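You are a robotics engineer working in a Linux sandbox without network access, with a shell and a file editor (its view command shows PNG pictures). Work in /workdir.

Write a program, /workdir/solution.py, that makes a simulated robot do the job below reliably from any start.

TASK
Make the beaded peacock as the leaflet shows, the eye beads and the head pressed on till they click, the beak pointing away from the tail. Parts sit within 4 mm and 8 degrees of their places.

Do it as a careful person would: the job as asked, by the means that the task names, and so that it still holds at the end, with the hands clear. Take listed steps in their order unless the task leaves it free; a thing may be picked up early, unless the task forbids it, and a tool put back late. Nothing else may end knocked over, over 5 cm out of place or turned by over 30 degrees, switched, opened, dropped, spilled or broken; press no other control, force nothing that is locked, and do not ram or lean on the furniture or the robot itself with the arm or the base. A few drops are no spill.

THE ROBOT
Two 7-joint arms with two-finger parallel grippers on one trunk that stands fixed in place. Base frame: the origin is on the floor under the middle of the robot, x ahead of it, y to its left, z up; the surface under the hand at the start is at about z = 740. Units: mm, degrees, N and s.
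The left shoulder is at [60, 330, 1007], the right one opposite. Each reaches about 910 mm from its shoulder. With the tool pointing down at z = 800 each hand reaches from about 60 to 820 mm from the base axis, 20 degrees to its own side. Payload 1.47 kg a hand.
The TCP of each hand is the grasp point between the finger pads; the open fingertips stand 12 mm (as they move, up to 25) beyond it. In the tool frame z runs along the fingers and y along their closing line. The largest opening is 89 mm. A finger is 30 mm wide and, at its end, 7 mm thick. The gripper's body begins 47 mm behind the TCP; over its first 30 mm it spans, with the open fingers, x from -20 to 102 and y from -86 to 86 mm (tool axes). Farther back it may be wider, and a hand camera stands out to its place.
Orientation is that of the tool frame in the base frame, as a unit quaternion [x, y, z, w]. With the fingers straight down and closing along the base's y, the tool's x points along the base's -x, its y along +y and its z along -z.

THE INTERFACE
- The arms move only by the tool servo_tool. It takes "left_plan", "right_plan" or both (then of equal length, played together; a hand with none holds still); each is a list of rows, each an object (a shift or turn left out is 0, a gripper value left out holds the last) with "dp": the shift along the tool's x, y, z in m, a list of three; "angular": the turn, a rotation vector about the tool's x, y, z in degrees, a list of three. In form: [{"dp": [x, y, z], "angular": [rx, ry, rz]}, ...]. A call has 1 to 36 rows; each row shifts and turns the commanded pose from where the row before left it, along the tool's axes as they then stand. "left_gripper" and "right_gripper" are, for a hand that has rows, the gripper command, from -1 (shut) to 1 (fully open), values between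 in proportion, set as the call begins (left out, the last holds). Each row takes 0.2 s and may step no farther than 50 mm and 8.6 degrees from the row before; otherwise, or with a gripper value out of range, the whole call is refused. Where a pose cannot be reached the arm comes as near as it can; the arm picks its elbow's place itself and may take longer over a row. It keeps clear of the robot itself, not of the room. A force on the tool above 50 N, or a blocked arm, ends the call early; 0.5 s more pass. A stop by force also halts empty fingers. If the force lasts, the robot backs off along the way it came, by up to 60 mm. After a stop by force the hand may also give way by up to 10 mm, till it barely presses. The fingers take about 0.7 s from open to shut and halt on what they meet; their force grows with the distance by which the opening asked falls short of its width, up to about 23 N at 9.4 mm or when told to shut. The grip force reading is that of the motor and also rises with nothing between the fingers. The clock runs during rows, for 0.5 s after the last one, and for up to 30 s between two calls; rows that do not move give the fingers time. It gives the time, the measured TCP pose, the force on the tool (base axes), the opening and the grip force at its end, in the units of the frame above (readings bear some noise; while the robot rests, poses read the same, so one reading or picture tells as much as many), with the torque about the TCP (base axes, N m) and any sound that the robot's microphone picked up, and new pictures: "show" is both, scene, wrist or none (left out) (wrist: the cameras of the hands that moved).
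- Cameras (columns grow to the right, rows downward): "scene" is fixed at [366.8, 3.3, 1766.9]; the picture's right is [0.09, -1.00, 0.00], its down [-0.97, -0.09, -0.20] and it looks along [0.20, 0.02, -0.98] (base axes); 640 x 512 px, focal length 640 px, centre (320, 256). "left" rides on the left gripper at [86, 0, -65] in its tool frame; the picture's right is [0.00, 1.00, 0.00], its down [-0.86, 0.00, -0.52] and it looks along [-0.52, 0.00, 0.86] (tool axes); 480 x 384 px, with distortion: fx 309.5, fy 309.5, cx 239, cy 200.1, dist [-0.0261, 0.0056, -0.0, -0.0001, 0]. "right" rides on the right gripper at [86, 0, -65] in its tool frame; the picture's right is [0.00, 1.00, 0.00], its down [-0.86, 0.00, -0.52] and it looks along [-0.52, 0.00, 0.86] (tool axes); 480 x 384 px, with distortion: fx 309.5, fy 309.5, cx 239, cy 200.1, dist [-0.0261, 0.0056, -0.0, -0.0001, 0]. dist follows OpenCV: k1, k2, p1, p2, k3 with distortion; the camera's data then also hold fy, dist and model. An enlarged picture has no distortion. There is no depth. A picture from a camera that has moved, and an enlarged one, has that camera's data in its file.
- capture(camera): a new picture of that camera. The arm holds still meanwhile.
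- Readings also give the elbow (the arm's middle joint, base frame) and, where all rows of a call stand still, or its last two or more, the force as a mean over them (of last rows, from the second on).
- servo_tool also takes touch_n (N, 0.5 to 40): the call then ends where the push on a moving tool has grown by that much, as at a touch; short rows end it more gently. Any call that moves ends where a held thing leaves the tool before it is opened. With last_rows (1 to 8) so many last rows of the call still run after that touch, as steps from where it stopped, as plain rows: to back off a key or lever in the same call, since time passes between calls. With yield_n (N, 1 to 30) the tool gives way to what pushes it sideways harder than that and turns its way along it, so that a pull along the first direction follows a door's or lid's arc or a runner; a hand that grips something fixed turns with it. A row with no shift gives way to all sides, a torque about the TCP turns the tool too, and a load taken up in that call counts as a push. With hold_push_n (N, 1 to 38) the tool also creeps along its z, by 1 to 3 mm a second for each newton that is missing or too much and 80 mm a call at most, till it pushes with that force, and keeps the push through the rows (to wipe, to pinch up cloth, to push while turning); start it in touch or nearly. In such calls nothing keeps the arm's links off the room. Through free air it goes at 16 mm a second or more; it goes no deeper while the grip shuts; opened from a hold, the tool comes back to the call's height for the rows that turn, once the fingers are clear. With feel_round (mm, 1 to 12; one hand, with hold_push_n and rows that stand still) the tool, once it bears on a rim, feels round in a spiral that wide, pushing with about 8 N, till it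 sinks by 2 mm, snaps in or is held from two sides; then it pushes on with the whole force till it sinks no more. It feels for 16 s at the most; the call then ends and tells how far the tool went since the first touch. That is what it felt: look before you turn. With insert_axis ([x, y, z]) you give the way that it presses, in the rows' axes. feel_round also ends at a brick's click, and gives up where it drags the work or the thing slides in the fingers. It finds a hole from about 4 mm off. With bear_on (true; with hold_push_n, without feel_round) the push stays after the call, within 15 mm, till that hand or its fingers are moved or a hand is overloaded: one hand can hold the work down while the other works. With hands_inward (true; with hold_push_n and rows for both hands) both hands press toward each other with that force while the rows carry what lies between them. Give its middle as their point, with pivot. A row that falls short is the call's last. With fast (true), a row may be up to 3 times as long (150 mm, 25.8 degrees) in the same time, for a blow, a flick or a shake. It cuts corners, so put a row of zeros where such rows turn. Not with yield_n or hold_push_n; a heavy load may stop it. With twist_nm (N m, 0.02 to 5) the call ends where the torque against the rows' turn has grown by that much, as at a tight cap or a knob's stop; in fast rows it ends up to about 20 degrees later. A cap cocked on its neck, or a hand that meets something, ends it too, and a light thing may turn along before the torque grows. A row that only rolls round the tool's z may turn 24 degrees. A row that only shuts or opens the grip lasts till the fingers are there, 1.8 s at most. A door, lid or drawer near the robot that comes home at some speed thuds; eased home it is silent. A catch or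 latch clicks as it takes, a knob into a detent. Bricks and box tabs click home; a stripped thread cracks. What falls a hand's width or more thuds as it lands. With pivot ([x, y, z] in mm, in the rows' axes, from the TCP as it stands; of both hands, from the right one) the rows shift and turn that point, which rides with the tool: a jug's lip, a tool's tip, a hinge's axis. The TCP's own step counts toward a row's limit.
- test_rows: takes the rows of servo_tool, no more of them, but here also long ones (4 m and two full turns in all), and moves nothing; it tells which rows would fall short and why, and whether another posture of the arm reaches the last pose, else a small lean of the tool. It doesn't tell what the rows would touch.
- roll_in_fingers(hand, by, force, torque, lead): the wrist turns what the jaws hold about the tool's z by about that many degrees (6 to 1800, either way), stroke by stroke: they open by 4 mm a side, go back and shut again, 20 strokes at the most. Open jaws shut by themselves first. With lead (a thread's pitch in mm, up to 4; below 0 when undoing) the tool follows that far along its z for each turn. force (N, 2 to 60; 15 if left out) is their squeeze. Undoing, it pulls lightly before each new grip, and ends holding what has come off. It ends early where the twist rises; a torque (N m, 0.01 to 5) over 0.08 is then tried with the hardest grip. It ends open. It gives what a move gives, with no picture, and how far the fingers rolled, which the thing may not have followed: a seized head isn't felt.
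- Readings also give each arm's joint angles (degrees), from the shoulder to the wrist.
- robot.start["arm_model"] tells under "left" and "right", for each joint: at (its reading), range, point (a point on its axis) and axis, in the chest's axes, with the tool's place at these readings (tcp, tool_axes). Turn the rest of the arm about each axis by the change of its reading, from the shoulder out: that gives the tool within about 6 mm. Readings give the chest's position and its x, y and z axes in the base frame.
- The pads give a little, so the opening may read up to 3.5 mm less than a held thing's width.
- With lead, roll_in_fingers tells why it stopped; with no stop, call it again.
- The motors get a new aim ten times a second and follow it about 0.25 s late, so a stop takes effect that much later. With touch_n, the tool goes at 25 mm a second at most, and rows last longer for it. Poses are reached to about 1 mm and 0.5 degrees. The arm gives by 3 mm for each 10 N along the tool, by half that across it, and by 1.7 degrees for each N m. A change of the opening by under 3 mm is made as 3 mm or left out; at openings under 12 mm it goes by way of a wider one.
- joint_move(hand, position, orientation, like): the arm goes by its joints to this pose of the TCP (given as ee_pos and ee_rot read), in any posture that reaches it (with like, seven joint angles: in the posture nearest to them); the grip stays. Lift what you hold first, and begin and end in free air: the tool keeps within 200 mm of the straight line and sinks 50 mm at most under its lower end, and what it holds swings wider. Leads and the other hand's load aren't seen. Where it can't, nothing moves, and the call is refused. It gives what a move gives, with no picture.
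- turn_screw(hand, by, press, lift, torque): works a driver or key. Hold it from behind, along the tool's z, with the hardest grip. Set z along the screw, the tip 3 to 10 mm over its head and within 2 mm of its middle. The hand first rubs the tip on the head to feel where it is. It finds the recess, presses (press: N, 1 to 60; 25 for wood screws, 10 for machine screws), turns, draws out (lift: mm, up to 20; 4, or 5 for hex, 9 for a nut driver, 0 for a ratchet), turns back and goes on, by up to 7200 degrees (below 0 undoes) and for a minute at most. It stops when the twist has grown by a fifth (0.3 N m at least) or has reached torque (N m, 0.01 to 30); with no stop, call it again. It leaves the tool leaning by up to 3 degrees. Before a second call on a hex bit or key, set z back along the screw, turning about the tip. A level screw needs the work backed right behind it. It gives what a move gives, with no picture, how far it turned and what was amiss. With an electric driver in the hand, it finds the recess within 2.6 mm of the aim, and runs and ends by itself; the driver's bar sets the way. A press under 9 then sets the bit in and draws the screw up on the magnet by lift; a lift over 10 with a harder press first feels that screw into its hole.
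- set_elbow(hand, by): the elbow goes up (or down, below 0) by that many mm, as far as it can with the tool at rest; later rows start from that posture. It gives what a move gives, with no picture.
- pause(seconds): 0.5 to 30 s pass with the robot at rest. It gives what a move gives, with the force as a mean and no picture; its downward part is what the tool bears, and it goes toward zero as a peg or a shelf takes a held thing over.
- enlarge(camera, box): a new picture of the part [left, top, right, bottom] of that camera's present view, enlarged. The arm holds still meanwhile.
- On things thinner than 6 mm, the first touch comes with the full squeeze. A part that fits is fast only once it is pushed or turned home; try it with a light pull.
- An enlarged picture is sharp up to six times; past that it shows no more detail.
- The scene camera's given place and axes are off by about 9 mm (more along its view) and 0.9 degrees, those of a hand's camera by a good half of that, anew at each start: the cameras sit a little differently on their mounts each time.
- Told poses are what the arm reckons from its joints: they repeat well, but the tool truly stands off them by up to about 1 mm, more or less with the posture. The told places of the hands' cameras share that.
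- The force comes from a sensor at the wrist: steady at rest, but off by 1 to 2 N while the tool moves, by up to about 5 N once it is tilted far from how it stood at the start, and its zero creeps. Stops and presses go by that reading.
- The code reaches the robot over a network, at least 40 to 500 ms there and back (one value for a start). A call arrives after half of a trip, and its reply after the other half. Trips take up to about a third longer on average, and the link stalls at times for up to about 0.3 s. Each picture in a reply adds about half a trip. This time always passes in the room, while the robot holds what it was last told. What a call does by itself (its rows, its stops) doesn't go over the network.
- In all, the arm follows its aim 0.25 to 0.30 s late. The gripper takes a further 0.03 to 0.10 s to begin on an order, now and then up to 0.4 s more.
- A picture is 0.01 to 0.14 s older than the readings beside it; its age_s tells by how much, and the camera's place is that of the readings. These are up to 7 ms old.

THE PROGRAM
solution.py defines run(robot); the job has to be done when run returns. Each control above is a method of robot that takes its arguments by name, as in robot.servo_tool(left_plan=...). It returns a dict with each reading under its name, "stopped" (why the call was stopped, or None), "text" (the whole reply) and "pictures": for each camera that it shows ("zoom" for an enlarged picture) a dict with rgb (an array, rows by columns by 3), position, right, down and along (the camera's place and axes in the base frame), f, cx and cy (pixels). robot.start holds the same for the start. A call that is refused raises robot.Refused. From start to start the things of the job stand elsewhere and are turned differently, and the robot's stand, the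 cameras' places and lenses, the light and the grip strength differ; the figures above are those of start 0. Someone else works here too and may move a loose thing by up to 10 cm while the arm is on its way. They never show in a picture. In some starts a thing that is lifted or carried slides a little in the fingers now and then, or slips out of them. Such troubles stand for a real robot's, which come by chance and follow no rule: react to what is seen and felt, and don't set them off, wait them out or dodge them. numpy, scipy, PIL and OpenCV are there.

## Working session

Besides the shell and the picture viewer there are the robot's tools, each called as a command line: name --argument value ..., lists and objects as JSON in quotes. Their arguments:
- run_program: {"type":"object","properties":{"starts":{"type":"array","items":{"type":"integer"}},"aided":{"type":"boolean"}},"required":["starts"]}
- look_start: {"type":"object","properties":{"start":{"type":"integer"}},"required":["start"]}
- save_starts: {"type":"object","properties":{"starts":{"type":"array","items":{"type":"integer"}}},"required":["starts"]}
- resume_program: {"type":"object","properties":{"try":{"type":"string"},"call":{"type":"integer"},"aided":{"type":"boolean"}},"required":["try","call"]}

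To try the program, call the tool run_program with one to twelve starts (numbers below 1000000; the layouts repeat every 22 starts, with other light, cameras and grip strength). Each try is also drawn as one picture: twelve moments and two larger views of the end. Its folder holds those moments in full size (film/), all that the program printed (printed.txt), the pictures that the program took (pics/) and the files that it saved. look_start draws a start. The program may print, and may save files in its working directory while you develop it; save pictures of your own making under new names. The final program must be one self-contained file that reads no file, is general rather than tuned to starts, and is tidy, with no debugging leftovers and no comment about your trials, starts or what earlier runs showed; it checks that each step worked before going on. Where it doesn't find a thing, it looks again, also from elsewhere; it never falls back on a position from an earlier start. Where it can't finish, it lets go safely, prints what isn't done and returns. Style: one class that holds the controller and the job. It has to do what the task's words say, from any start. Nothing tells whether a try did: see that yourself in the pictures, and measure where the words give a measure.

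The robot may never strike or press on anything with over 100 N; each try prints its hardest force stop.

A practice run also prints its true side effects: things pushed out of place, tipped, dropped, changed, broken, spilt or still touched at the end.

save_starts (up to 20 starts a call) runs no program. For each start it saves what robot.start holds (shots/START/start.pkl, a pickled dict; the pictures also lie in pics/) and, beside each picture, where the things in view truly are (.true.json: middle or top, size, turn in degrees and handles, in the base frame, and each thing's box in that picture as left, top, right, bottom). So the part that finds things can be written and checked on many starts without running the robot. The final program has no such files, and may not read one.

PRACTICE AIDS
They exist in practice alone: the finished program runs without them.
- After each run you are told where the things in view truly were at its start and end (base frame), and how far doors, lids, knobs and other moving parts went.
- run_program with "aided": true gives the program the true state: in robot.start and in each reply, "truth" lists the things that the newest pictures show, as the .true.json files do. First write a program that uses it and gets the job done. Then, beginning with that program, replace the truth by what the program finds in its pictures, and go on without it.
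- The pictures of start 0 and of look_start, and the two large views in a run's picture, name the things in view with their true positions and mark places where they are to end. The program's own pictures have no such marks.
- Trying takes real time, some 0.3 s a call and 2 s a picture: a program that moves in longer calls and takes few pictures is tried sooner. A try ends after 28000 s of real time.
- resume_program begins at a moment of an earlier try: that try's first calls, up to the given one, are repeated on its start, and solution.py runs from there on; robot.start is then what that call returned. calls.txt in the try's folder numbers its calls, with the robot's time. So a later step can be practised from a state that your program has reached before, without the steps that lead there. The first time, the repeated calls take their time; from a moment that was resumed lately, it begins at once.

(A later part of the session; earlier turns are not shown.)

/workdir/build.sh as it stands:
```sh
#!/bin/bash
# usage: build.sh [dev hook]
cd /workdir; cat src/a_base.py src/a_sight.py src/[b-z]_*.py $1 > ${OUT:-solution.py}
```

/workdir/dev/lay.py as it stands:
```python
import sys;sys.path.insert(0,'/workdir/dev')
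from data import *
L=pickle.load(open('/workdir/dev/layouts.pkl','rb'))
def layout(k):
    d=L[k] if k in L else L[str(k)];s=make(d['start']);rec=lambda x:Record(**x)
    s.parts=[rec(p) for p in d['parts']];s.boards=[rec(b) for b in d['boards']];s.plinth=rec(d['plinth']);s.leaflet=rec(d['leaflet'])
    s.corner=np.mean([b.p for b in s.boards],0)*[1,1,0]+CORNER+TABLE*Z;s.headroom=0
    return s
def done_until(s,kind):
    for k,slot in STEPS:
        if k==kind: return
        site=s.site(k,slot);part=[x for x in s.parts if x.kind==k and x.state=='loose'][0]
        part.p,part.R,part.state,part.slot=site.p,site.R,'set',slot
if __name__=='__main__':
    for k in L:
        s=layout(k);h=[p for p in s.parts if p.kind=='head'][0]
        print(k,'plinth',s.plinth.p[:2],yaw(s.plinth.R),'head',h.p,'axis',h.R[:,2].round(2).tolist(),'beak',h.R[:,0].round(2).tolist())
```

```bash
cd /workdir && sed -n 300,600p src/g_job.py; cat dev/hook.py dev/sum.sh
```

```text
    def sight_in(self, hand, slot):
        """Measures the held part and the thing that takes it in the same pictures, from several sides."""
        part, (p, R), watcher = self.held[hand], self.pose(hand), OTHER[hand]
        site, body = self.site(part.kind, slot), self.part_at("body", None)
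        target = site.mouth + 5 * site.axis
        views, (part.p, part.R) = [self.look(hand, target, 130)], self.carried(hand)
        self.plinth.kind = "plinth body" if body else "plinth"
        host = self.plinth if slot is None or part.kind == "quill" else self.feather(slot)

        def measure(pose, shift, twist):
            part.p, part.R = pose
            stand = self.plinth.p, self.plinth.R
            self.expect(part, shift, twist, p + R @ part.pinch, R)
            self.expect(self.plinth, (1, 1, 0.2), (0.05, 0.05, 0.7))
            self.fit(views, [part, host] + [self.plinth] * (host is not self.plinth), (9, 6, 4, 2.5, 1.5, 1),
                     without=[body, *getattr(host, "riders", ())])
            self.follow_plinth(*stand)
            return min(self.agreement(part), self.agreement(host))

        for attempt in range(3):
            if self.watch(hand, site, host, views) or (
                    not attempt and self.go_home(watcher) and self.watch(hand, site, host, views)):
                views.append(self.look(watcher, target, 140))
            elif attempt:
                break
            share = measure(self.carried(hand), (4, 0.8, 4), 6 if part.kind == "head" else (2.5, 7, 2.5))
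            if share > 0.55 and self.doubt(part, host, site) < 0.5:
                break
        self.check_grip(hand)
        if part.kind == "eye" and self.agreement(part) < 0.4:
            measure(search_pattern(views, part.p), (4, 1.5, 4), 12)
        if self.agreement(host) < 0.35:
            self.lose(None, "the peacock is not where it was")
        if self.agreement(part) < 0.35:
            raise self.Setback(f"the {part.kind} is not to be seen in the fingers")
        if host is not self.plinth:
            self.lean_with(host)
        part.grip = (part.p - p) @ R, R.T @ part.R

    @staticmethod
    def doubt(part, host, site):
        """By how much two things that were fitted together may stand off each other, across the mouth of a site."""
        spread = 0
        for thing, sign in ((part, 1), (host, -1)):
            lever = site.mouth - thing.prior.pivot
            spread += sign * np.c_[site.R[:, :2].T @ thing.prior.axes,
                                   np.cross(lever, site.R[:, :2].T) @ thing.prior.axes] @ thing.spread
        return np.linalg.norm(spread)

    def seated_tool(self, hand, site):
        """The tool's pose that seats the held part with the least turn."""
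        part, (_, axes) = self.held[hand], self.carried(hand)
        goal = site.R if part.kind == "head" else site.R @ turn(Z, angle_about(site.R[:, 2], site.R[:, 0], axes[:, 0]))
        R = goal @ part.grip[1].T
        return site.p - R @ part.grip[0], R

    def push_on(self, hand, course):
        """How hard the tool pushes along a course."""
        return (self.force(hand) - course.zero) @ course.axis

    def short_of(self, hand, course):
        """How far the tool still is from the end of a course."""
        return (self.pose(hand)[0] - course.end) @ course.axis

    def creep(self, hand, course, by, **options):
        """Moves the tool up a course. Sideways it gives way to forces, and makes up for the arm's sag
        once the course has a track to keep."""
        aside = 0.1 * (self.force(hand) - course.zero)
        if course.track is not None:
            aside += 0.7 * (course.track - self.pose(hand)[0])
        self.shift(hand, aside + (by - aside @ course.axis) * course.axis, **options)

    def press(self, hand, course, limit, past=0):
        """Moves the tool down a course till it is `past` its end, pushes with `limit`, or something clicks."""
        for _ in range(36):
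            short, push = self.short_of(hand, course), self.push_on(hand, course)
            if "snap" in self.heard or push > limit or short < 0.8 - past:
                break
            course.hardest = max(course.hardest, push)
            self.check_grip(hand)
            if push < 2 and short > 6:
                self.creep(hand, course, -short, step=4, touch_n=4)
            if self.short_of(hand, course) > short - 1:
                self.creep(hand, course, -2.2 if push > 6 else -1.6)

    def ease(self, hand, course):
        """Takes the push off."""
        for _ in range(6):
            if self.push_on(hand, course) > 2:
                self.creep(hand, course, min(0.55 * self.push_on(hand, course), 6))

    def course_to(self, hand, site, above):
        """Brings the held part in line with its site, this far above it, and gives the tool's course from there."""
        p, R = self.seated_tool(hand, site)
        self.steer(hand, p + above * site.axis, R, step=10)
        self.heard = ""
        return Record(end=p, R=R, axis=site.axis, zero=self.force(hand), track=None, hardest=0)

    def thread(self, hand, site):
        """Slides the held part on till it bears. Where it meets a rim or slides off to one side, it is lifted
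        and tried a little to the side. Gives the tool's course toward the seat, or None if it does not enter."""
        course = self.course_to(hand, site, site.slide + 8)
        for aside in [np.zeros(3), *ring(np.zeros(3), site.axis, 2.4, 6)]:
            start = course.end + aside + (site.slide + 4) * site.axis
            self.steer(hand, start, course.R, step=3)
            self.press(hand, course, 4)
            p, short = self.pose(hand)[0], self.short_of(hand, course)
            if short < site.slide - 3.5 and length(np.cross(p - start, site.axis)) < 3.5:
                course.track = p
                return course
            self.ease(hand, course)
            self.shift(hand, (site.slide + 4 - short) * site.axis, step=4)
        return None

    def push_home(self, hand, slot, course):
        """Pushes the held part, which is threaded on, onto its seat. Tells whether it clicked or, if it needs
        no click, whether it is so far on that it can be let go."""
        kind = self.held[hand].kind
        site, clicks = self.site(kind, slot), self.needs_click(kind, slot)
        if clicks or self.short_of(hand, course) > 2.5:
            self.press(hand, course, CLICK_PUSH if clicks else site.limit, 6 * clicks)
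        short = self.short_of(hand, course)
        self.ease(hand, course)
        if clicks and "snap" in self.heard:
            self.clicked.add((kind, slot))
        elif clicks and kind == "eye" and course.hardest > 12 and self.held[hand].width > SHOULDER:
            self.grip_shoulder(hand, course)
            return self.push_home(hand, slot, course)
        return (kind, slot) in self.clicked if clicks else short < max(site.slide - 12, 2.5)

    def needs_click(self, kind, slot):
        return kind in CLICKING and (kind, slot) not in self.clicked

    def grip_shoulder(self, hand, course):
        """Grips a threaded eye bead anew where it tapers, so that a hard push cannot slide it up the fingers."""
        part = self.held[hand]
        (offset, axes), skin = part.grip, skin_of("eye")
        for rise in range(40):
            x, y, z = (offset + (skin - rise * Z) @ axes.T).T
            part.width = np.ptp(y[(abs(x) < 15.5) & (abs(fingertip(SHOULDER) - 20 - z) < 20)])
            if part.width <= SHOULDER:
                break
        self.set_opening(hand, part.opening)
        course.end, part.grip = course.end + rise * course.axis, (offset - rise * axes[:, 2], axes)
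        self.steer(hand, course.track + (1.5 - (course.track - course.end) @ course.axis) * course.axis, course.R, step=3)
        self.set_opening(hand, 0)

    def straighten(self, hand, slot):
        """Moves a held eye bead so that its quill stands in the middle of its play."""
        self.lean_with(self.feather(slot))
        site = self.site("eye", slot)
        p, R = self.seated_tool(hand, site)
        self.steer(hand, p + (self.pose(hand)[0] - p) @ site.axis * site.axis, R, step=2)

    def find_threaded(self, part, views):
        """Fits a part at its site, seated or hanging above; gives the share of its outline that is confirmed."""
        site, trials = self.site(part.kind, part.slot), []
        pivot = self.plinth.p + self.plinth.R @ (POST if part.slot is None else HUB) + 28 * site.axis
        for above in np.arange(0, site.slide, 8):
            trial = Record(kind=part.kind, p=site.p + above * site.axis, R=frame(site.axis, part.R[:, 0]))
            self.expect(trial, (0.7, 0.7, 3), (1.5, 1.5, 10), pivot, trial.R)
            self.fit(views, [trial], (5, 3, 1.5, 1), without=[part])
            trials.append(trial)
            if not above and (trial.shown.sum() < 25 or self.agreement(trial) > 0.6):
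                break
        vars(part).update(vars(max(trials, key=self.agreement)))
        return self.agreement(part)

    def sits_right(self, part):
        """Whether a part is on its seat, clicked if it clicks, and the head with its beak away from the tail."""
        site = self.site(part.kind, part.slot)
        return ((part.p - site.p) @ site.axis < (4.5 if part.kind == "eye" else 3.5)
                and not self.needs_click(part.kind, part.slot)
                and (part.kind != "head" or angle(part.R[:, 0], site.R[:, 0]) < 6))

    def let_go(self, hand, slot):
        """Releases a part at its place, and checks in new pictures how it sits."""
        if self.held[hand].kind == "eye":
            self.straighten(hand, slot)
        part = self.release(hand, "set")
        part.slot = slot
        self.draw_back(hand)
        part.views = [self.look(side, part.p, 140) for side in HANDS if self.faces(side, part.p)]
        if part.views and self.find_threaded(part, part.views) < 0.3 and part.shown.sum() >= 25:
            self.lose(part, f"the {part.kind} is not at its place")
        if not self.sits_right(part):
            part.state = "threaded"
            raise self.Setback(f"the {part.kind} does not sit right")
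        part.views = []

    def insert(self, hand, slot):
        """Puts the held part in its place; it stays in the hand if it does not go on."""
        part = self.held[hand]
        self.carry(hand, self.site(part.kind, slot))
        self.sight_in(hand, slot)
        site = self.site(part.kind, slot)
        cost, _, turns, _ = self.placings(hand, site)
        if not np.isfinite(cost[length(turn_vector(turns @ self.pose(hand)[1].T)) < 25]).any():
            raise self.Setback(f"the {part.kind} has shifted in the fingers")
        course = self.thread(hand, site)
        home = course and self.push_home(hand, slot, course)
        self.check_grip(hand)
        if not home and not (part.kind == "eye" and part.width <= SHOULDER):
            self.shift(hand, site.way - (self.carried(hand)[0] - site.p) @ site.axis * site.axis, step=8)
            raise self.Setback(f"the {part.kind} did not go on")
        self.let_go(hand, slot)

    def settle(self, part):
        """Grips a part that is threaded on but does not sit right, and turns and pushes it into its place."""
        plan, site = self.plan([part], part.slot), self.site(part.kind, part.slot)
        if not plan:
            self.lose(part, f"the {part.kind} cannot be gripped where it hangs")
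        self.take(plan)
        course = self.course_to(plan.hand, site, (part.p - site.p) @ site.axis)
        course.track = course.end
        self.push_home(plan.hand, part.slot, course)
        self.let_go(plan.hand, part.slot)

    def faces(self, hand, point):
        eye, axes = self.camera(hand, *self.pose(hand))
        return angle(axes[:, 2], point - eye) < 30 and length(point - eye) < 480

    # ---------------------------------------------------------------- the job

    def advance(self, kind, slot):
        """Takes the next move toward one step of the leaflet."""
        for hand, part in self.held.items():
            if part:
                part.tries += 1
                return self.insert(hand, slot) if part.tries <= GRIP_TRIES and part.kind == kind else self.free_hand(hand)
        if self.part_at(kind, slot, "threaded"):
            return self.settle(self.part_at(kind, slot, "threaded"))
        loose = [part for part in self.parts if (part.kind, part.state) == (kind, "loose")]
        if not loose:
            self.lose(None, f"no {kind} is to be seen")
        plan = self.plan(loose, slot)
        if not plan:
            return self.comb(loose)
        self.take(plan)
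        self.shift(plan.hand, self.lift_of(plan.part), step=12)
        self.check_grip(plan.hand)
        if plan.rest:
            self.put_down(plan.hand, plan.rest)

    def undone(self):
        return [step for step in STEPS if not self.part_at(*step)]

    def inspect(self):
        """Looks the finished peacock over."""
        views = self.face_peacock(self.plinth.p + 100 * Z, 260)
        if views and self.place_plinth(views):
            self.check_feathers(views)
        if self.undone():
            raise self.Setback("a feather is gone")

    def build(self):
        """Works through the leaflet's steps in their order, and gives up on one that fails again and again."""
        setbacks = Counter()
        while max(setbacks.values(), default=0) < PATIENCE:
            steps = self.undone()
            try:
                if not self.up_to_date:
                    self.survey()
                elif steps:
                    self.advance(*steps[0])
                else:
                    return self.inspect()
            except self.Setback as setback:
                print("Trying again:", setback)
                setbacks[len(steps)] += 1

    def finish(self):
        """Leaves both hands empty and clear, and tells what is not done."""
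        for hand in HANDS:
            try:
                if self.held[hand]:
                    self.free_hand(hand)
            except self.Setback:
                pass
        self.clear_hands()
        if self.undone():
            print("Not done:", ", ".join(kind if slot is None else f"{kind} {slot + 1}" for kind, slot in self.undone()))
        else:
            print("The peacock is complete.")


def run(robot):
    peacock = Peacock(robot)
    try:
        peacock.build()
    finally:
        peacock.finish()


import resource, pickle, time, traceback, os
np.set_printoptions(precision=1, suppress=True, linewidth=200)
cv2.setNumThreads(1)
RESUME = None
STOP_AT = None
SOFT = []
UNSETTLE = []
CROOKED = []
print_ = print
def print(*a, **k):
    if k or 'again' not in str(a[0]): print_(*a, **k)
class Dev:
    calls = 0; s = None; n = 0; truth = {}
    f = open('log.txt', 'w')
def log(*a): print('%4d %5.0f' % (Dev.calls, Dev.s.now['t'] if Dev.s else 0), *a, file=Dev.f, flush=True)
def r1(x): return np.round(x, 1).tolist()
class Spy:
    def __init__(s, robot): s.r = robot; s.start = robot.start; s.Refused = robot.Refused
    def __getattr__(s, name):
        def call(**k):
            Dev.calls += 1
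            try: r = getattr(s.r, name)(**k)
            except s.Refused as e:
                log('REFUSED', name, {a: r1(b) for a, b in k.items() if a in ('position', 'like')}, k.get('hand'), r1(Dev.s.joints(k['hand'])) if 'hand' in k else '', e); raise
            if r.get('stopped') and 'touch_n' not in k: log('STOPPED', name, r['stopped'])
            if r.get('heard'): log('HEARD', r['heard'])
            if Dev.trace and name == 'servo_tool':
                h = 'left' if 'left_plan' in k else 'right'
                Dev.trace(h, r, k)
            return r
        return call
Dev.trace = None
def overlay(s, v, things, centre, size=340):
    im = np.ascontiguousarray(np.clip(v.image * 130, 0, 255).astype(np.uint8)[..., ::-1])
    w = s.obstacles(things); w.balls = np.vstack([w.balls[w.balls[:, 3] > 1]] + [placed(FILLING[t.kind], t.p, t.R) for t in things if t.kind in FILLING]); w.boxes = [b for b in w.boxes if b[3][2] < 50] + v.blocks
    for t in things:
        P, ways, off, noise, st = s.edges_of(v, t, w, 1.2)
        for a, o, n, q in zip(project(v, P)[0], off, noise, st):
            cv2.circle(im, tuple(np.round(a * 16).astype(int)), 10, (0, 255, 0) if q > 0 and abs(o) < 2.5 * n else (0, 255, 255) if q > 0 else (0, 0, 255), -1, cv2.LINE_AA, 4)
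    return im
def dump(s, tag, views, things):
    Dev.n += 1
    ims = [cv2.resize(overlay(s, v, things, None), (480, 384), interpolation=cv2.INTER_AREA) for v in views[-4:]]
    if ims: cv2.imwrite('o%03d_%s.jpg' % (Dev.n, tag), np.hstack(ims), [1, 88]); return 'o%03d' % Dev.n
def wrap(name):
    def deco(f):
        old = getattr(Peacock, name)
        setattr(Peacock, name, lambda s, *a, **k: f(lambda: old(s, *a, **k), s, *a, **k))
    return deco
@wrap('fit')
def _(go, s, views, things, *a, **k): Dev.views, Dev.things = views, things; return go()
@wrap('survey')
def _(go, s):
    log('survey')
    try: go()
    except s.Setback as e: log('SETBACK', e); raise
    finally: log('surveyed', s.plinth and (r1(s.plinth.p), r1(turn_vector(s.plinth.R)[2]), 'agree %.2f' % s.agreement(s.plinth)), 'missing', s.missing(), [(p.kind, *np.round(p.p).astype(int).tolist()) for p in s.parts if p.state == 'loose'])
@wrap('travel')
def _(go, s, hand, p, R, q):
    ok = go()
    if not ok: log('TRAVEL FAILED', hand, r1(p), 'at', r1(s.pose(hand)[0]), 'q', r1(s.joints(hand)), 'want', r1(q), s.now['stopped'])
    return ok
@wrap('bring_camera')
def _(go, s, hand, *a, **k):
    ok = go()
    if not ok: log('NO CAMERA PLACE', hand)
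    return ok
@wrap('plan')
def _(go, s, parts, slot):
    t = time.process_time(); p = go(); kind = parts[0].kind
    if p:
        g = s.grasps[kind]; i = p.grasp
        log('== plan', kind, slot, p.hand, 'cost %.1f' % p.cost, r1(p.part.p), 'up %.2f' % p.part.R[2, 2], 'slant %.0f h %.0f w %.1f gc %.1f' % (angle(-g.R[i][:, 2], Z), g.height[i], g.width[i], g.cost[i]), p.rest and ('rest', r1(p.rest.p), 'up %.1f' % p.rest.R[2, 2]), 'cpu %.0f' % (time.process_time() - t))
    else: log('== no plan', kind, slot)
    return p
@wrap('check_part')
def _(go, s, hand, part):
    p0 = part.p; n = Dev.n
    try: go()
    finally: log('check', part.kind, 'moved', r1(part.p - p0), 'agree %.2f of %d' % (s.agreement(part, -1), part.shown[-1]), dump(s, 'check', part.views[-1:], [part]))
@wrap('take')
def _(go, s, plan):
    go(); log('took', 'opening %.1f of %.1f' % (s.opening(plan.hand), plan.part.width), 'grip', s.now[plan.hand + '_gripper_force'])
@wrap('sight_in')
def _(go, s, hand, slot):
    part = s.held[hand]; site = s.site(part.kind, slot); g0 = part.grip; pl = s.plinth.p
    try: go()
    finally: log('sight', 'grip', r1(part.grip[0] - g0[0]), r1(turn_vector(part.grip[1] @ g0[1].T)), 'mouth', r1(s.site(part.kind, slot).mouth - site.mouth), 'plinth', r1(s.plinth.p - pl), 'doubt %.2f' % s.doubt(*Dev.things[:2], site), [(t.confirmed.astype(int).tolist(), t.shown.tolist()) for t in Dev.things], dump(s, 'sight', Dev.views, Dev.things))
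def traced(name):
    @wrap(name)
    def _(go, s, hand, site, course=None):
        global CLICK_PUSH
        if course: site = s.site(s.held[hand].kind, site)
        p = course.end if course else s.seated_tool(hand, site)[0]; z = course.zero if course else s.force(hand); rows = []
        Dev.trace = lambda h, r, k: rows.append('%s F%s' % (r1((np.array(r[h + '_ee_pos']) - p) @ site.R), r1((np.array(r[h + '_wrist_force']) - z) @ site.R)) + ('*' if r.get('heard') else ''))
        CLICK_PUSH = 42
        if course and s.undone()[0] in SOFT and s.held[hand].width > SHOULDER: CLICK_PUSH = 6; course.hardest = 13
        ok = None
        try: ok = go(); return ok
        finally: Dev.trace = None; log(name, bool(ok), 'opening', s.opening(hand), ' | '.join(rows[name == 'thread':]).replace(', ', ' '))
for n in ('thread', 'push_home'): traced(n)
@wrap('grip_shoulder')
def _(go, s, hand, course):
    e = course.end; go(); log('shoulder rise %.0f' % length(course.end - e), 'width %.1f' % s.held[hand].width, 'opening', s.opening(hand), 'F', r1(s.force(hand) - course.zero), 'push %.1f' % s.push_on(hand, course))
@wrap('check_feathers')
def _(go, s, views):
    fit = s.fit; out = []
    def spy(v, things, *a, **k): fit(v, things, *a, **k); out.append('%.2f/%d' % (s.agreement(things[0]), things[0].shown.sum()))
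    s.fit = spy
    try: go()
    finally: del s.fit
    if out: log('feathers', *out)
@wrap('settle')
def _(go, s, part): log('settle', part.kind, part.slot); go()
@wrap('plan_combing')
def _(go, s, part):
    t = time.process_time(); p = go()
    log('comb plan', part.kind, r1(part.p), p and (p.hand, 'cost %.1f' % p.cost, 'draw', r1(p.draw), 'off', r1(p.p - part.p), 'lean %.0f' % angle(p.R[:, 2], -Z), 'open %.0f' % p.opening), 'cpu %.0f' % (time.process_time() - t)); return p
@wrap('search_seat')
def _(go, s, kind, slot):
    n = len(s.parts); go(); log('search_seat', kind, slot, len(s.parts) > n and s.parts[-1].state, Dev.things[0].kind == kind and '%.2f' % s.agreement(Dev.things[0]))
@wrap('inspect')
def _(go, s):
    log('inspect'); Dev.quiet = True
    try: go()
    finally: Dev.quiet = False; log('inspected', dump(s, 'inspect', Dev.views, [p for p in s.parts if p.state == 'set']))
Dev.quiet = False
@wrap('let_go')
def _(go, s, hand, slot):
    part = s.held[hand]; Dev.views = []
    try: go()
    finally:
        if part.state != 'held':
            site = s.site(part.kind, slot); log('confirm', r1((part.p - site.p) @ site.R), 'tilt %.1f' % angle(part.R[:, 2], site.R[:, 2]), 'roll %.0f' % angle(part.R[:, 0], site.R[:, 0]) * (part.kind == 'head'), part.confirmed.astype(int).tolist(), part.shown.tolist(), dump(s, 'confirm', Dev.views, [part]))
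    if (part.kind, slot) in UNSETTLE:
        UNSETTLE.remove((part.kind, slot)); s.lose(part, 'forced loss')
@wrap('sits_right')
def _(go, s, part):
    if (part.kind, part.slot) in CROOKED: CROOKED.remove((part.kind, part.slot)); return False
    return go()
@wrap('advance')
def _(go, s, kind, slot):
    if STOP_AT and kind == STOP_AT: raise KeyboardInterrupt
    if not any(s.held.values()) and s.up_to_date:
        st = {k: v for k, v in vars(s).items() if k not in ('robot', 'now', 'grasps')}
        st['parts'] = [Record(**{**vars(p), 'views': []}) for p in s.parts]
        pickle.dump(st, open('state%04d.pkl' % Dev.calls, 'wb'))
    try: go()
    except s.Setback as e: log('SETBACK', kind, slot, e); raise
def run(robot):
    if RESUME:
        st = pickle.load(open(RESUME, 'rb')); Dev.calls = int(RESUME[-8:-4])
        s = Peacock.__new__(Peacock); vars(s).update(st); s.robot, s.now = Spy(robot), robot.start; s.grasps = {kind: grasp_table(kind) for kind in PROFILES}
    else: s = Peacock(Spy(robot))
    Dev.s = s
    try: s.build()
    except KeyboardInterrupt: pass
    except Exception: log(traceback.format_exc()); print(traceback.format_exc()[-600:]); return
    s.finish(); log('end', 'cpu %.0f' % time.process_time(), 'MB', resource.getrusage(0).ru_maxrss // 1024, s.undone())
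#!/bin/bash
# usage: sum.sh NNN
for d in /workdir/runs/$1_start*; do echo "## ${d##*/} refused $(grep -c REFUSED $d/log.txt) travel $(grep -c 'TRAVEL F' $d/log.txt) nocam $(grep -c 'NO CAM' $d/log.txt) $(tail -1 $d/log.txt | cut -c1-150)"
grep -e SETBACK -e STOPPED -e Error -e 'no plan' -e 'search_seat' -e 'press_tip F' -e "'rest'" -e 'HEARD [^s]' $d/log.txt | cut -c1-170 | head -${2:-12}
echo "   snaps $(grep -o '[0-9.]*\]\*' $d/log.txt | tr -d ']*' | tr '\n' ' ')"; done
```

```bash
cd /workdir && sed -i "s/^SOFT = .*/SOFT = [('eye', 0), ('eye', 2)]/; s/^UNSETTLE = .*/UNSETTLE = [('navy', 4), ('eye', 1), ('quill', 3), ('body', None)]/; s/^CROOKED = .*/CROOKED = [('teal', 1), ('eye', 4), ('head', None), ('quill', 1)]/" dev/hook.py && sed -i "s/-e 'press_tip F'/-e 'shoulder' -e 'settle'/" dev/sum.sh && ./build.sh dev/hook.py && python -c "import solution" && rm -f log.txt && cat dev/offline.py | head -50
```

```text
import sys;sys.path.insert(0,'/workdir/dev')
from lay import *
first=sys.argv[1]
for f in sys.argv[2:]:
    s=layout(f);t0=time.time();out=[];done_until(s,first)
    for x in s.parts: x.rests=0
    for kind,slot in s.undone():
        site=s.site(kind,slot);o=kind[0]
        for _ in range(5):
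            p=s.plan(kind,slot)
            if p is None:
                part=[x for x in s.parts if x.kind==kind and x.state=='loose'][0];c=s.plan_combing(part)
                if c is None: o+='!!NONE';break
                o+='[comb %s %.1f %s lean %.0f z %.1f]'%(c.hand[0],c.cost,c.draw[:2].round(),angle(c.R[:,2],-Z),c.p[2]-part.p[2]);part.p=part.p+c.draw-4*unit(c.draw);continue
            g=s.grasps[kind];o+='%s%.1f(s%.0f h%.0f c%.1f)'%(p.hand[0].upper(),p.cost,angle(-g.R[p.grasp][:,2],Z),g.height[p.grasp],g.cost[p.grasp]);part=p.part
            if not p.rest: break
            part.p,part.R,part.rests=p.rest.p*[1,1,0]+Z*resting_height(kind,p.rest.R),p.rest.R,part.rests+1;o+='>%s'%('u' if part.R[2,2]>.9 else 'l')
        part.p,part.R,part.state,part.slot=site.p,site.R,'set',slot;out.append(o)
    print(f,'%.0fs'%(time.time()-t0),' '.join(out),flush=True)
```

run_program --starts '[14,15,17,18]'

```text
start 14: the program ran to its end; ended at 1998 s after 1188 calls; force stops 0; side effects: none; picture: runs/021_start14/film.png
truly, at the start (base frame, mm): peacock plinth middle [631.0, 22.0, 785.0], turned -108.0 degrees; quill middle [731.0, 365.0, 799.0], turned 90.0 degrees; large navy silk bead middle [620.0, 403.0, 757.0], turned -43.0 degrees; quill middle [731.0, 323.0, 799.0], turned 90.0 degrees; large teal silk bead middle [574.0, 254.0, 757.0], turned -127.0 degrees; quill middle [731.0, 281.0, 799.0], turned 90.0 degrees; large navy silk bead middle [817.0, 296.0, 757.0], turned 65.0 degrees; quill middle [732.0, 239.0, 799.0], turned 90.0 degrees; large teal silk bead middle [695.0, 145.0, 749.0], turned -177.0 degrees; quill middle [732.0, 197.0, 799.0], turned 90.0 degrees; large navy silk bead middle [691.0, 221.0, 766.0],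 turned 170.0 degrees; lapis body bead middle [641.0, -383.0, 761.0], turned 128.0 degrees; eye bead middle [800.0, -228.0, 753.0], turned -79.0 degrees; eye bead middle [755.0, -141.0, 762.0], turned -115.0 degrees; eye bead middle [705.0, -261.0, 762.0], turned 130.0 degrees; eye bead middle [579.0, -147.0, 753.0], turned 102.0 degrees
truly, at the end (base frame, mm): peacock plinth middle [631.0, 22.0, 785.0], turned -108.0 degrees; quill middle [642.0, -32.0, 826.0], turned -6.0 degrees; large navy silk bead middle [673.0, 74.0, 839.0], turned 135.0 degrees; quill middle [669.0, 61.0, 826.0], turned 174.0 degrees; large teal silk bead middle [666.0, 48.0, 858.0], turned 136.0 degrees; quill middle [663.0, 40.0, 841.0], turned 176.0 degrees; large navy silk bead middle [656.0, 13.0, 865.0], turned -10.0 degrees; quill middle [649.0, -11.0, 841.0], turned -3.0 degrees; large teal silk bead middle [647.0, -19.0, 858.0], turned 110.0 degrees; quill middle [657.0, 13.0, 846.0], turned -3.0 degrees; large navy silk bead middle [638.0, -45.0, 839.0], turned 121.0 degrees; lapis body bead middle [609.0, 30.0, 797.0], turned -97.0 degrees; eye bead middle [643.0, -34.0, 894.0], turned 120.0 degrees; eye bead middle [681.0, 101.0, 866.0], turned -113.0 degrees; eye bead middle [631.0, -72.0, 866.0], turned 144.0 degrees; eye bead middle [670.0, 63.0, 894.0], turned -152.0 degrees
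The peacock is complete.

start 15: the program ran to its end; ended at 1598 s after 993 calls; force stops 0; side effects: none; picture: runs/021_start15/film.png
truly, at the start (base frame, mm): peacock plinth middle [650.0, 135.0, 785.0], turned -77.0 degrees; quill middle [681.0, 465.0, 799.0], turned 90.0 degrees; large navy silk bead middle [818.0, 504.0, 757.0], turned -8.0 degrees; quill middle [681.0, 423.0, 799.0], turned 90.0 degrees; large teal silk bead middle [512.0, 454.0, 757.0], turned -143.0 degrees; quill middle [681.0, 381.0, 799.0], turned 90.0 degrees; large navy silk bead middle [515.0, 352.0, 757.0], turned 47.0 degrees; quill middle [681.0, 339.0, 799.0], turned 90.0 degrees; large teal silk bead middle [642.0, 280.0, 766.0], turned 33.0 degrees; quill middle [681.0, 297.0, 799.0], turned 90.0 degrees; large navy silk bead middle [725.0, 371.0, 757.0], turned 126.0 degrees; lapis body bead middle [561.0, -182.0, 770.0], turned -180.0 degrees; eye bead middle [650.0, -187.0, 762.0], turned -125.0 degrees; eye bead middle [737.0, -89.0, 753.0], turned -10.0 degrees; eye bead middle [485.0, -15.0, 753.0], turned -11.0 degrees; eye bead middle [607.0, -113.0, 762.0], turned 139.0 degrees
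truly, at the end (base frame, mm): peacock plinth middle [650.0, 135.0, 785.0], turned -77.0 degrees; quill middle [674.0, 141.0, 846.0], turned -2.0 degrees; large navy silk bead middle [673.0, 140.0, 865.0], turned -116.0 degrees; quill middle [682.0, 115.0, 841.0], turned -1.0 degrees; large teal silk bead middle [667.0, 175.0, 858.0], turned -57.0 degrees; quill middle [669.0, 167.0, 841.0], turned -177.0 degrees; large navy silk bead middle [660.0, 202.0, 839.0], turned 164.0 degrees; quill middle [664.0, 188.0, 826.0], turned -156.0 degrees; large teal silk bead middle [684.0, 107.0, 858.0], turned -17.0 degrees; quill middle [686.0, 94.0, 826.0], turned 24.0 degrees; large navy silk bead middle [690.0, 81.0, 839.0], turned 49.0 degrees; lapis body bead middle [626.0, 130.0, 797.0], turned 29.0 degrees; eye bead middle [664.0, 190.0, 894.0], turned -80.0 degrees; eye bead middle [673.0, 140.0, 904.0], turned -76.0 degrees; eye bead middle [696.0, 54.0, 866.0], turned 19.0 degrees; eye bead middle [688.0, 93.0, 894.0], turned 72.0 degrees
The peacock is complete.

start 17: the program ran to its end; ended at 1536 s after 892 calls; force stops 0; side effects: none; picture: runs/021_start17/film.png
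truly, at the start (base frame, mm): peacock plinth middle [637.0, -10.0, 785.0], turned 178.0 degrees; quill middle [732.0, 365.0, 799.0], turned 90.0 degrees; large navy silk bead middle [675.0, 385.0, 766.0], turned -53.0 degrees; quill middle [732.0, 323.0, 799.0], turned 90.0 degrees; large teal silk bead middle [584.0, 281.0, 757.0], turned -10.0 degrees; quill middle [732.0, 281.0, 799.0], turned 90.0 degrees; large navy silk bead middle [797.0, 317.0, 757.0], turned 23.0 degrees; quill middle [732.0, 239.0, 799.0], turned 90.0 degrees; large teal silk bead middle [604.0, 380.0, 766.0], turned 18.0 degrees; quill middle [732.0, 197.0, 799.0], turned 90.0 degrees; large navy silk bead middle [657.0, 276.0, 766.0], turned 28.0 degrees; lapis body bead middle [596.0, -281.0, 770.0], turned 14.0 degrees; eye bead middle [680.0, -171.0, 762.0], turned -150.0 degrees; eye bead middle [563.0, -132.0, 753.0], turned 148.0 degrees; eye bead middle [794.0, -276.0, 753.0], turned -113.0 degrees; eye bead middle [788.0, -220.0, 753.0], turned -27.0 degrees
truly, at the end (base frame, mm): peacock plinth middle [637.0, -10.0, 785.0], turned 178.0 degrees; quill middle [588.0, -35.0, 826.0], turned 19.0 degrees; large navy silk bead middle [573.0, -35.0, 839.0], turned -119.0 degrees; quill middle [684.0, -39.0, 826.0], turned 76.0 degrees; large teal silk bead middle [670.0, -36.0, 858.0], turned -18.0 degrees; quill middle [662.0, -36.0, 841.0], turned 90.0 degrees; large navy silk bead middle [637.0, -37.0, 865.0], turned 4.0 degrees; quill middle [609.0, -36.0, 841.0], turned -97.0 degrees; large teal silk bead middle [601.0, -36.0, 858.0], turned -132.0 degrees; quill middle [637.0, -36.0, 846.0], turned 94.0 degrees; large navy silk bead middle [698.0, -40.0, 839.0],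 turned 45.0 degrees; lapis body bead middle [637.0, 14.0, 797.0], turned 115.0 degrees; eye bead middle [726.0, -42.0, 866.0], turned -175.0 degrees; eye bead middle [686.0, -35.0, 894.0], turned 133.0 degrees; eye bead middle [546.0, -35.0, 866.0], turned -95.0 degrees; eye bead middle [586.0, -36.0, 894.0], turned -70.0 degrees
The peacock is complete.

start 18: the program ran to its end; ended at 1272 s after 717 calls; force stops 0; side effects: none; picture: runs/021_start18/film.png
truly, at the start (base frame, mm): peacock plinth middle [633.0, 10.0, 785.0], turned -82.0 degrees; quill middle [682.0, 315.0, 799.0], turned 90.0 degrees; large navy silk bead middle [606.0, 333.0, 766.0], turned 144.0 degrees; quill middle [682.0, 273.0, 799.0], turned 90.0 degrees; large teal silk bead middle [514.0, 213.0, 749.0], turned -93.0 degrees; quill middle [682.0, 231.0, 799.0], turned 90.0 degrees; large navy silk bead middle [760.0, 239.0, 757.0], turned 99.0 degrees; quill middle [682.0, 189.0, 799.0], turned 90.0 degrees; large teal silk bead middle [570.0, 144.0, 766.0], turned 71.0 degrees; quill middle [682.0, 147.0, 799.0], turned 90.0 degrees; large navy silk bead middle [769.0, 306.0, 757.0], turned -104.0 degrees; lapis body bead middle [585.0, -424.0, 761.0], turned 180.0 degrees; eye bead middle [729.0, -336.0, 753.0], turned 59.0 degrees; eye bead middle [753.0, -286.0, 753.0], turned 128.0 degrees; eye bead middle [649.0, -336.0, 762.0], turned 122.0 degrees; eye bead middle [568.0, -260.0, 762.0], turned 61.0 degrees
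truly, at the end (base frame, mm): peacock plinth middle [633.0, 10.0, 785.0], turned -82.0 degrees; quill middle [653.0, 62.0, 826.0], turned -169.0 degrees; large navy silk bead middle [651.0, 76.0, 839.0], turned -167.0 degrees; quill middle [665.0, -34.0, 826.0], turned 20.0 degrees; large teal silk bead middle [663.0, -21.0, 858.0], turned -142.0 degrees; large navy silk bead middle [657.0, 15.0, 865.0], turned 10.0 degrees; quill middle [662.0, -13.0, 841.0], turned 114.0 degrees; large teal silk bead middle [654.0, 48.0, 858.0], turned 9.0 degrees; large navy silk bead middle [666.0, -48.0, 839.0], turned -109.0 degrees; lapis body bead middle [585.0, -424.0, 761.0], turned 180.0 degrees; eye bead middle [729.0, -336.0, 753.0], turned 59.0 degrees; eye bead middle [652.0, 63.0, 894.0], turned -73.0 degrees; eye bead middle [669.0, -76.0, 866.0], turned 99.0 degrees; eye bead middle [647.0, 103.0, 866.0], turned -78.0 degrees; eye bead middle [736.0, -194.0, 753.0], turned -58.0 degrees; peacock head middle [635.0, -272.0, 757.0], turned -35.0 degrees
Not done: eye 4, eye 3, body, head
```

```bash
cd /workdir && dev/sum.sh 021 30
```

```text
## 021_start14 refused 1 travel 5 nocam 0 1188  1998 end cpu 335 MB 1272 []
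 133   238 SETBACK quill 1 the quill does not sit right
 133   238 settle quill 1
 138   248 SETBACK quill 1 the quill is no longer there
 171   309 search_seat quill 1 set 0.71
 204   358 SETBACK quill 3 forced loss
 236   417 search_seat quill 3 set 0.69
 332   580 SETBACK navy 4 forced loss
 365   642 search_seat navy 4 set 0.85
 429   740 SETBACK teal 1 the teal does not sit right
 429   740 settle teal 1
 501   856 shoulder rise 35 width 23.4 opening 22.8 F [0.0, -0.4, 0.0] push -0.3
 564   947 SETBACK eye 4 the eye does not sit right
 564   947 settle eye 4
 619  1028 SETBACK eye 1 forced loss
 654  1089 search_seat eye 1 set 0.75
 722  1197 shoulder rise 36 width 23.4 opening 0.0 F [-1.7, 0.6, 2.2] push 2.2
 722  1197 SETBACK eye 2 the eye has left the fingers
 725  1201 STOPPED servo_tool stopped in row 1 (right hand): the held thing left the tool; the commanded pose is now the measured one
 758  1259 search_seat eye 2 threaded 0.79
 788  1317 search_seat eye 2 threaded 0.75
 829  1392 search_seat eye 2 threaded 0.75
 829  1392 settle eye 2
 846  1416 shoulder rise 26 width 22.7 opening 0.0 F [-1.1, 0.7, 8.0] push 8.0
 846  1416 SETBACK eye 2 the eye has left the fingers
 848  1417 STOPPED joint_move stopped (left hand): the held thing left the tool; the commanded pose is now the measured one
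 881  1474 search_seat eye 2 threaded 0.76
 911  1529 search_seat eye 2 threaded 0.71
 953  1608 search_seat eye 2 threaded 0.73
 953  1608 settle eye 2
 971  1634 shoulder rise 26 width 23.2 opening 21.6 F [0.7, -0.7, -0.8] push -0.8
   snaps 15.3 14.4 13.4 15.2 15.8 7.5 
## 021_start15 refused 0 travel 0 nocam 0  993  1598 end cpu 232 MB 1148 []
 182   325 SETBACK quill 1 the quill does not sit right
 182   325 settle quill 1
 224   396 SETBACK quill 3 forced loss
 258   460 search_seat quill 3 set 0.71
 290   509 SETBACK quill 2 the quill did not go on
 371   627 SETBACK navy 4 forced loss
 407   694 search_seat navy 4 set 0.89
 462   784 SETBACK teal 1 the teal does not sit right
 462   784 settle teal 1
 542   915 shoulder rise 27 width 23.1 opening 22.8 F [0.2, 0.1, 0.6] push 0.5
 599   984 SETBACK eye 4 the eye does not sit right
 599   984 settle eye 4
 654  1061 SETBACK eye 1 forced loss
 689  1121 search_seat eye 1 set 0.74
 741  1199 SETBACK eye 2 the fingers did not close on the eye
 767  1238 == no plan eye 2
 774  1258 SETBACK eye 2 the eye had to be drawn into the open
 805  1314 SETBACK eye 2 the eye needs another grasp
 833  1362 shoulder rise 38 width 23.2 opening 22.5 F [0.5, -0.2, 1.0] push 1.0
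 876  1418 SETBACK body None forced loss
 969  1557 SETBACK head None the head does not sit right
 969  1557 settle head None
   snaps 16.8 15.8 14.2 17.1 15.9 8.1 
## 021_start17 refused 0 travel 3 nocam 0  892  1536 end cpu 221 MB 1379 []
 127   225 SETBACK quill 1 the quill does not sit right
 127   225 settle quill 1
 135   242 SETBACK quill 1 the quill is no longer there
 165   299 search_seat quill 1 set 0.71
 201   357 SETBACK quill 3 forced loss
 234   416 search_seat quill 3 set 0.49
 319   570 SETBACK navy 4 forced loss
 353   634 search_seat navy 4 set 0.91
 421   746 SETBACK teal 1 the teal does not sit right
 421   746 settle teal 1
 500   880 shoulder rise 26 width 23.4 opening 21.7 F [0.3, 0.1, 0.2] push 0.4
 557   967 SETBACK eye 4 the eye does not sit right
 557   967 settle eye 4
 617  1062 SETBACK eye 1 forced loss
 649  1120 search_seat eye 1 set 0.78
 718  1238 shoulder rise 16 width 23.1 opening 22.9 F [-0.4, -0.1, -0.1] push -0.1
 770  1322 SETBACK body None forced loss
 829  1422 == plan head None right cost 14.8 [677.7, -279.0, 759.5] up -0.00 slant 90 h -8 w 17.1 gc 0.4 ('rest', [440.0, 0.0, 750.4], 'up 0.0') cpu 9
 837  1446 SETBACK head None the head needs another grasp
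 866  1489 SETBACK head None the head does not sit right
 866  1489 settle head None
   snaps 16.0 16.5 16.3 15.5 16.4 5.6 
## 021_start18 refused 3 travel 5 nocam 0  717  1272 end cpu 235 MB 1171 [('eye', 3), ('eye', 2), ('body', None), ('head', None)]
 151   284 SETBACK quill 1 the quill does not sit right
 151   284 settle quill 1
 170   320 SETBACK quill 3 the quill is no longer there
 221   414 SETBACK quill 3 forced loss
 250   468 search_seat quill 3 set 0.77
 341   632 SETBACK navy 4 forced loss
 371   691 search_seat navy 4 set 0.88
 434   799 SETBACK teal 1 the teal does not sit right
 434   799 settle teal 1
 515   926 shoulder rise 27 width 23.4 opening 23.3 F [0.0, -0.4, 0.5] push 0.1
 580  1021 SETBACK eye 4 the eye does not sit right
 580  1021 settle eye 4
 635  1102 SETBACK eye 1 forced loss
 668  1163 search_seat eye 1 set 0.73
 673  1175 SETBACK eye 3 the eye needs another grasp
 676  1181 SETBACK eye 3 the eye needs another grasp
 679  1187 SETBACK eye 3 the eye needs another grasp
 682  1194 SETBACK eye 3 the eye needs another grasp
 685  1200 SETBACK eye 3 the eye needs another grasp
 688  1206 SETBACK eye 3 the eye needs another grasp
 691  1212 SETBACK eye 3 the eye needs another grasp
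 694  1219 SETBACK eye 3 the eye needs another grasp
 697  1226 SETBACK eye 3 the eye needs another grasp
 700  1233 SETBACK eye 3 the eye needs another grasp
 703  1239 SETBACK eye 3 the eye needs another grasp
 706  1246 SETBACK eye 3 the eye needs another grasp
 709  1252 SETBACK eye 3 the eye needs another grasp
 712  1259 SETBACK eye 3 the eye needs another grasp
 715  1266 SETBACK eye 3 the eye needs another grasp
   snaps 16.3 16.7 16.6 
```

```bash
cd /workdir && awk '$1>=635 && $1<=686' runs/021_start18/log.txt | cut -c1-420; echo; awk '$1>=150 && $1<=175' runs/021_start18/log.txt | cut -c1-300; cat dev/ov.py
```

```text
 635  1102 confirm [-0.2, -2.4, 1.0] tilt 1.3  [56, 78] [97, 129] o046
 635  1102 SETBACK eye 1 forced loss
 635  1102 survey
 660  1143 feathers 0.30/168 0.63/206 0.51/245 0.56/148 0.72/155
 668  1163 search_seat eye 1 set 0.73
 668  1163 surveyed ([633.0, 10.4, 740.3], -82.1, 'agree 0.86') missing [] [('body', 584, -424, 761), ('eye', 735, -194, 754), ('eye', 730, -335, 753), ('head', 636, -265, 759)]
 668  1163 == plan eye 3 right cost 10.7 [729.5, -335.5, 753.4] up -0.16 slant 45 h -3 w 27.2 gc 3.0 None cpu 3
 673  1175 check eye moved [-0.1, -0.3, 0.0] agree 0.59 of 141 o047
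 673  1175 SETBACK eye 3 the eye needs another grasp
 673  1175 == plan eye 3 right cost 11.1 [729.4, -335.8, 753.4] up -0.26 slant 60 h -3 w 27.2 gc 3.0 None cpu 3
 676  1181 check eye moved [-0.1, 0.0, 0.2] agree 0.66 of 140 o048
 676  1181 SETBACK eye 3 the eye needs another grasp
 676  1181 == plan eye 3 right cost 11.0 [729.3, -335.8, 753.6] up -0.27 slant 60 h -3 w 27.2 gc 3.0 None cpu 3
 679  1187 check eye moved [-0.0, 0.0, 0.2] agree 0.68 of 140 o049
 679  1187 SETBACK eye 3 the eye needs another grasp
 679  1187 == plan eye 3 right cost 10.8 [729.3, -335.7, 753.8] up -0.28 slant 60 h -3 w 27.2 gc 3.0 None cpu 3
 682  1194 check eye moved [-0.0, -0.0, 0.2] agree 0.65 of 141 o050
 682  1194 SETBACK eye 3 the eye needs another grasp
 682  1194 == plan eye 3 right cost 10.8 [729.3, -335.8, 754.1] up -0.29 slant 60 h -3 w 27.2 gc 3.0 None cpu 3
 685  1200 check eye moved [0.0, -0.0, 0.0] agree 0.67 of 142 o051
 685  1200 SETBACK eye 3 the eye needs another grasp
 685  1200 == plan eye 3 right cost 10.8 [729.3, -335.8, 754.1] up -0.28 slant 60 h -3 w 27.2 gc 3.0 None cpu 3

 151   284 confirm [-0.2, -1.4, 0.3] tilt 2.0  [18, 122] [47, 153] o009
 151   284 SETBACK quill 1 the quill does not sit right
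 151   284 settle quill 1
 151   284 == plan quill 1 left cost 1.0 [655.9, 40.7, 841.4] up 0.91 slant 30 h 26 w 4.0 gc 0.0 None cpu 3
 158   300 check quill moved [-0.3, 0.2, 0.4] agree 0.57 of 131 o010
 161   306 took opening 4.1 of 4.0 grip 25.7
 162   308 push_home True opening 4.1 
 165   311 confirm [0.9, 0.1, 2.3] tilt 1.6  [73] [143] o011
 165   311 == plan quill 3 left cost 1.1 [681.3, 189.0, 799.1] up 1.00 slant 45 h 26 w 4.0 gc 0.0 None cpu 3
 170   320 check quill moved [-0.5, 0.6, 0.3] agree 0.40 of 48 o012
 170   320 SETBACK quill 3 the quill is no longer there
 170   320 survey
import cv2,numpy as np,glob,sys
# ov.py run n1 n2 ... -> v/a.jpg (packs 480x384 tiles, 4 a row)
d='/workdir/runs/%s/'%sys.argv[1]
tiles=[]
for n in sys.argv[2:]:
    if ':' in n: r,n=n.split(':'); d='/workdir/runs/%s/'%r
    im=cv2.imread(glob.glob(d+'o%03d*'%int(n))[0])
    for k in range(im.shape[1]//480):
        t=im[:,480*k:480*k+480].copy(); cv2.putText(t,n,(4,20),0,0.7,(0,0,0),4); cv2.putText(t,n,(4,20),0,0.7,(255,255,255),1); tiles.append(t)
c=min(4,len(tiles))
while len(tiles)%c: tiles.append(0*tiles[0])
im=np.vstack([np.hstack(tiles[i:i+c]) for i in range(0,len(tiles),c)])
s=min(1,1600/im.shape[1])
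cv2.imwrite('/workdir/v/a.jpg',cv2.resize(im,None,fx=s,fy=s,interpolation=cv2.INTER_AREA))
```

```bash
cd /workdir && awk '($1>=700 && $1<=760) || ($1>=829 && $1<=848) || ($1>=953 && $1<=1000)' runs/021_start14/log.txt | cut -c1-520 | grep -v surveyed
```

```text
 711  1182 sight grip [0.0, -0.0, -0.7] [-6.2, 0.8, -1.8] mouth [0.6, -1.7, 0.5] plinth [0.5, -0.4, -0.1] doubt 0.70 [([37, 36, 40, 30], [88, 75, 60, 53]), ([96, 54, 23, 4], [140, 92, 64, 33]), ([0, 173, 163, 160], [0, 268, 261, 248])] o049
 715  1187 thread True opening 26.4 [0.0 -0.2 17.8] F[0.0 -0.1 -0.4] | [0.2 -0.9 1.8] F[0.0 -0.4 3.3] | [-0.0 -1.1 1.5] F[0.2 -0.3 4.4]
 722  1197 shoulder rise 36 width 23.4 opening 0.0 F [-1.7, 0.6, 2.2] push 2.2
 722  1197 push_home False opening 0.0 
 722  1197 push_home False opening 0.0 [-0.3 -0.9 1.3] F[0.7 -0.1 5.7] | [-0.5 -1.8 1.1] F[0.1 1.0 7.8] | [0.7 -0.3 1.6] F[0.2 0.5 4.1] | [0.7 -0.3 1.8] F[0.1 0.2 1.6] | [0.7 -0.3 1.9] F[-0.4 0.2 0.3] | [0.3 -1.4 37.6] F[0.0 -0.1 0.4] | [0.7 -1.8 38.2] F[1.8 -0.1 2.2]
 722  1197 SETBACK eye 2 the eye has left the fingers
 722  1197 survey
 725  1201 STOPPED servo_tool stopped in row 1 (right hand): the held thing left the tool; the commanded pose is now the measured one
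 725  1202 TRAVEL FAILED right [430.0, -360.0, 1030.0] at [635.8, 19.7, 947.8] q [52.9, 30.3, -8.2, 102.7, -95.1, 56.9, -47.6] want [-4.6, -41.6, -1.1, 151.5, 2.6, 43.6, -7.0] stopped in row 1 (right hand): the held thing left the tool; the commanded pose is now the measured one
 750  1239 feathers 0.52/143 0.63/198 0.42/236 0.16/124 0.55/235
 758  1259 search_seat eye 2 threaded 0.79
 829  1392 search_seat eye 2 threaded 0.75
 829  1392 settle eye 2
 829  1392 == plan eye 2 left cost 1.2 [657.8, 16.7, 905.3] up 1.00 slant 15 h -3 w 27.2 gc 0.0 None cpu 2
 832  1397 check eye moved [0.9, 0.2, -0.2] agree 0.55 of 74 o050
 835  1403 took opening 26.8 of 27.2 grip 28.0
 846  1416 shoulder rise 26 width 22.7 opening 0.0 F [-1.1, 0.7, 8.0] push 8.0
 846  1416 push_home False opening 0.0 
 846  1416 push_home False opening 0.0 [0.2 0.9 1.6] F[0.3 -0.3 2.4] | [-0.3 0.4 1.7] F[0.5 0.1 3.5] | [-0.3 0.7 1.6] F[0.4 0.1 5.5] | [-0.6 0.2 1.5] F[0.7 -0.1 6.4] | [0.8 -0.6 1.7] F[0.5 0.3 3.5] | [0.4 -0.0 2.0] F[0.4 -0.3 2.2] | [0.5 -0.2 2.1] F[0.3 -0.3 1.0] | [0.5 -0.1 2.1] F[0.4 -0.3 -0.1] | [0.3 0.2 27.5] F[0.4 0.0 -0.0] | [-1.8 0.2 36.0] F[1.3 -0.4 8.0]
 846  1416 SETBACK eye 2 the eye has left the fingers
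 846  1416 survey
 847  1417 TRAVEL FAILED left [430.0, 420.0, 1030.0] at [654.7, 15.6, 947.8] q [24.8, 32.3, 1.1, 79.4, 8.5, 56.7, -37.6] want [-13.5, -38.6, -3.0, 149.4, 7.7, 43.8, -20.7] None
 848  1417 STOPPED joint_move stopped (left hand): the held thing left the tool; the commanded pose is now the measured one
 848  1418 TRAVEL FAILED left [430.0, 420.0, 1030.0] at [659.4, 70.8, 973.4] q [21.8, 25.5, 0.0, 86.5, 7.4, 54.0, -35.5] want [-13.5, -38.6, -3.0, 149.4, 7.7, 43.8, -20.7] stopped (left hand): the held thing left the tool; the commanded pose is now the measured one
 953  1608 search_seat eye 2 threaded 0.73
 953  1608 settle eye 2
 953  1608 == plan eye 2 left cost 1.2 [654.9, 12.7, 905.1] up 1.00 slant 15 h -3 w 27.2 gc 0.0 None cpu 3
 956  1614 check eye moved [0.1, -0.2, -0.1] agree 0.61 of 74 o051
 959  1620 took opening 26.4 of 27.2 grip 28.2
 971  1634 shoulder rise 26 width 23.2 opening 21.6 F [0.7, -0.7, -0.8] push -0.8
 980  1641 HEARD snap
 984  1645 push_home True opening 21.6 [-0.1 -0.5 0.9] F[-1.2 0.1 0.9] | [-0.4 0.1 0.7] F[-0.8 -0.3 3.4] | [-0.1 0.1 0.7] F[-1.1 -0.5 4.6] | [-0.5 0.2 0.6] F[-0.9 -0.4 6.9] | [-0.7 0.3 0.5] F[-0.4 -0.8 8.9] | [-1.0 -0.1 0.3] F[-0.4 -0.2 10.4] | [-0.8 0.5 0.1] F[-1.0 -0.2 12.2] | [-1.0 0.3 -0.1] F[-0.7 0.3 13.9] | [-0.2 -0.0 -0.7] F[-0.5 -0.0 15.8]* | [0.6 -0.6 -0.4] F[-0.2 -0.1 10.7] | [1.1 -0.7 -0.3] F[-1.5 -0.5 4.1] | [0.5 -0.2 -0.2] F[-1.4 -0.8 2.8] | [0.4 -0.6 -0.2] F[-1.3 -0.5 0.4]
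 984  1645 push_home True opening 21.6 [-0.7 -0.9 1.8] F[0.0 -0.0 1.6] | [-0.3 -0.3 1.5] F[-0.1 -0.3 3.1] | [-0.2 -0.3 1.4] F[-0.1 0.0 5.1] | [-0.2 0.4 1.4] F[0.2 -0.2 5.7] | [-0.7 0.5 1.3] F[0.6 -0.3 8.0] | [0.8 -0.1 1.5] F[-0.2 -0.1 4.0] | [0.5 0.1 1.6] F[-0.6 -0.1 2.1] | [0.4 0.1 1.6] F[-0.4 -0.1 1.5] | [0.6 0.0 1.2] F[-0.2 -0.4 -0.5] | [-0.7 -0.4 26.9] F[-0.9 0.1 -0.7] | [-0.8 -0.3 26.8] F[-0.9 0.5 -0.8]
 988  1649 confirm [-1.5, 1.0, -0.1] tilt 1.0  [50] [72] o052
 988  1649 == plan body None right cost 1.6 [640.4, -384.5, 761.5] up 1.00 slant 30 h 0 w 37.8 gc 0.4 None cpu 1
 994  1660 check body moved [0.2, 0.3, -0.5] agree 0.85 of 108 o053
 997  1666 took opening 37.6 of 37.8 grip 28.0
```

```bash
cd /workdir && python dev/ov.py 021_start18 47 48 51 12 021_start14:49 50 51 && awk '$1>=700 && $1<=712' runs/021_start14/log.txt | cut -c1-300
```

```text
 711  1182 sight grip [0.0, -0.0, -0.7] [-6.2, 0.8, -1.8] mouth [0.6, -1.7, 0.5] plinth [0.5, -0.4, -0.1] doubt 0.70 [([37, 36, 40, 30], [88, 75, 60, 53]), ([96, 54, 23, 4], [140, 92, 64, 33]), ([0, 173, 163, 160], [0, 268, 261, 248])] o049
```

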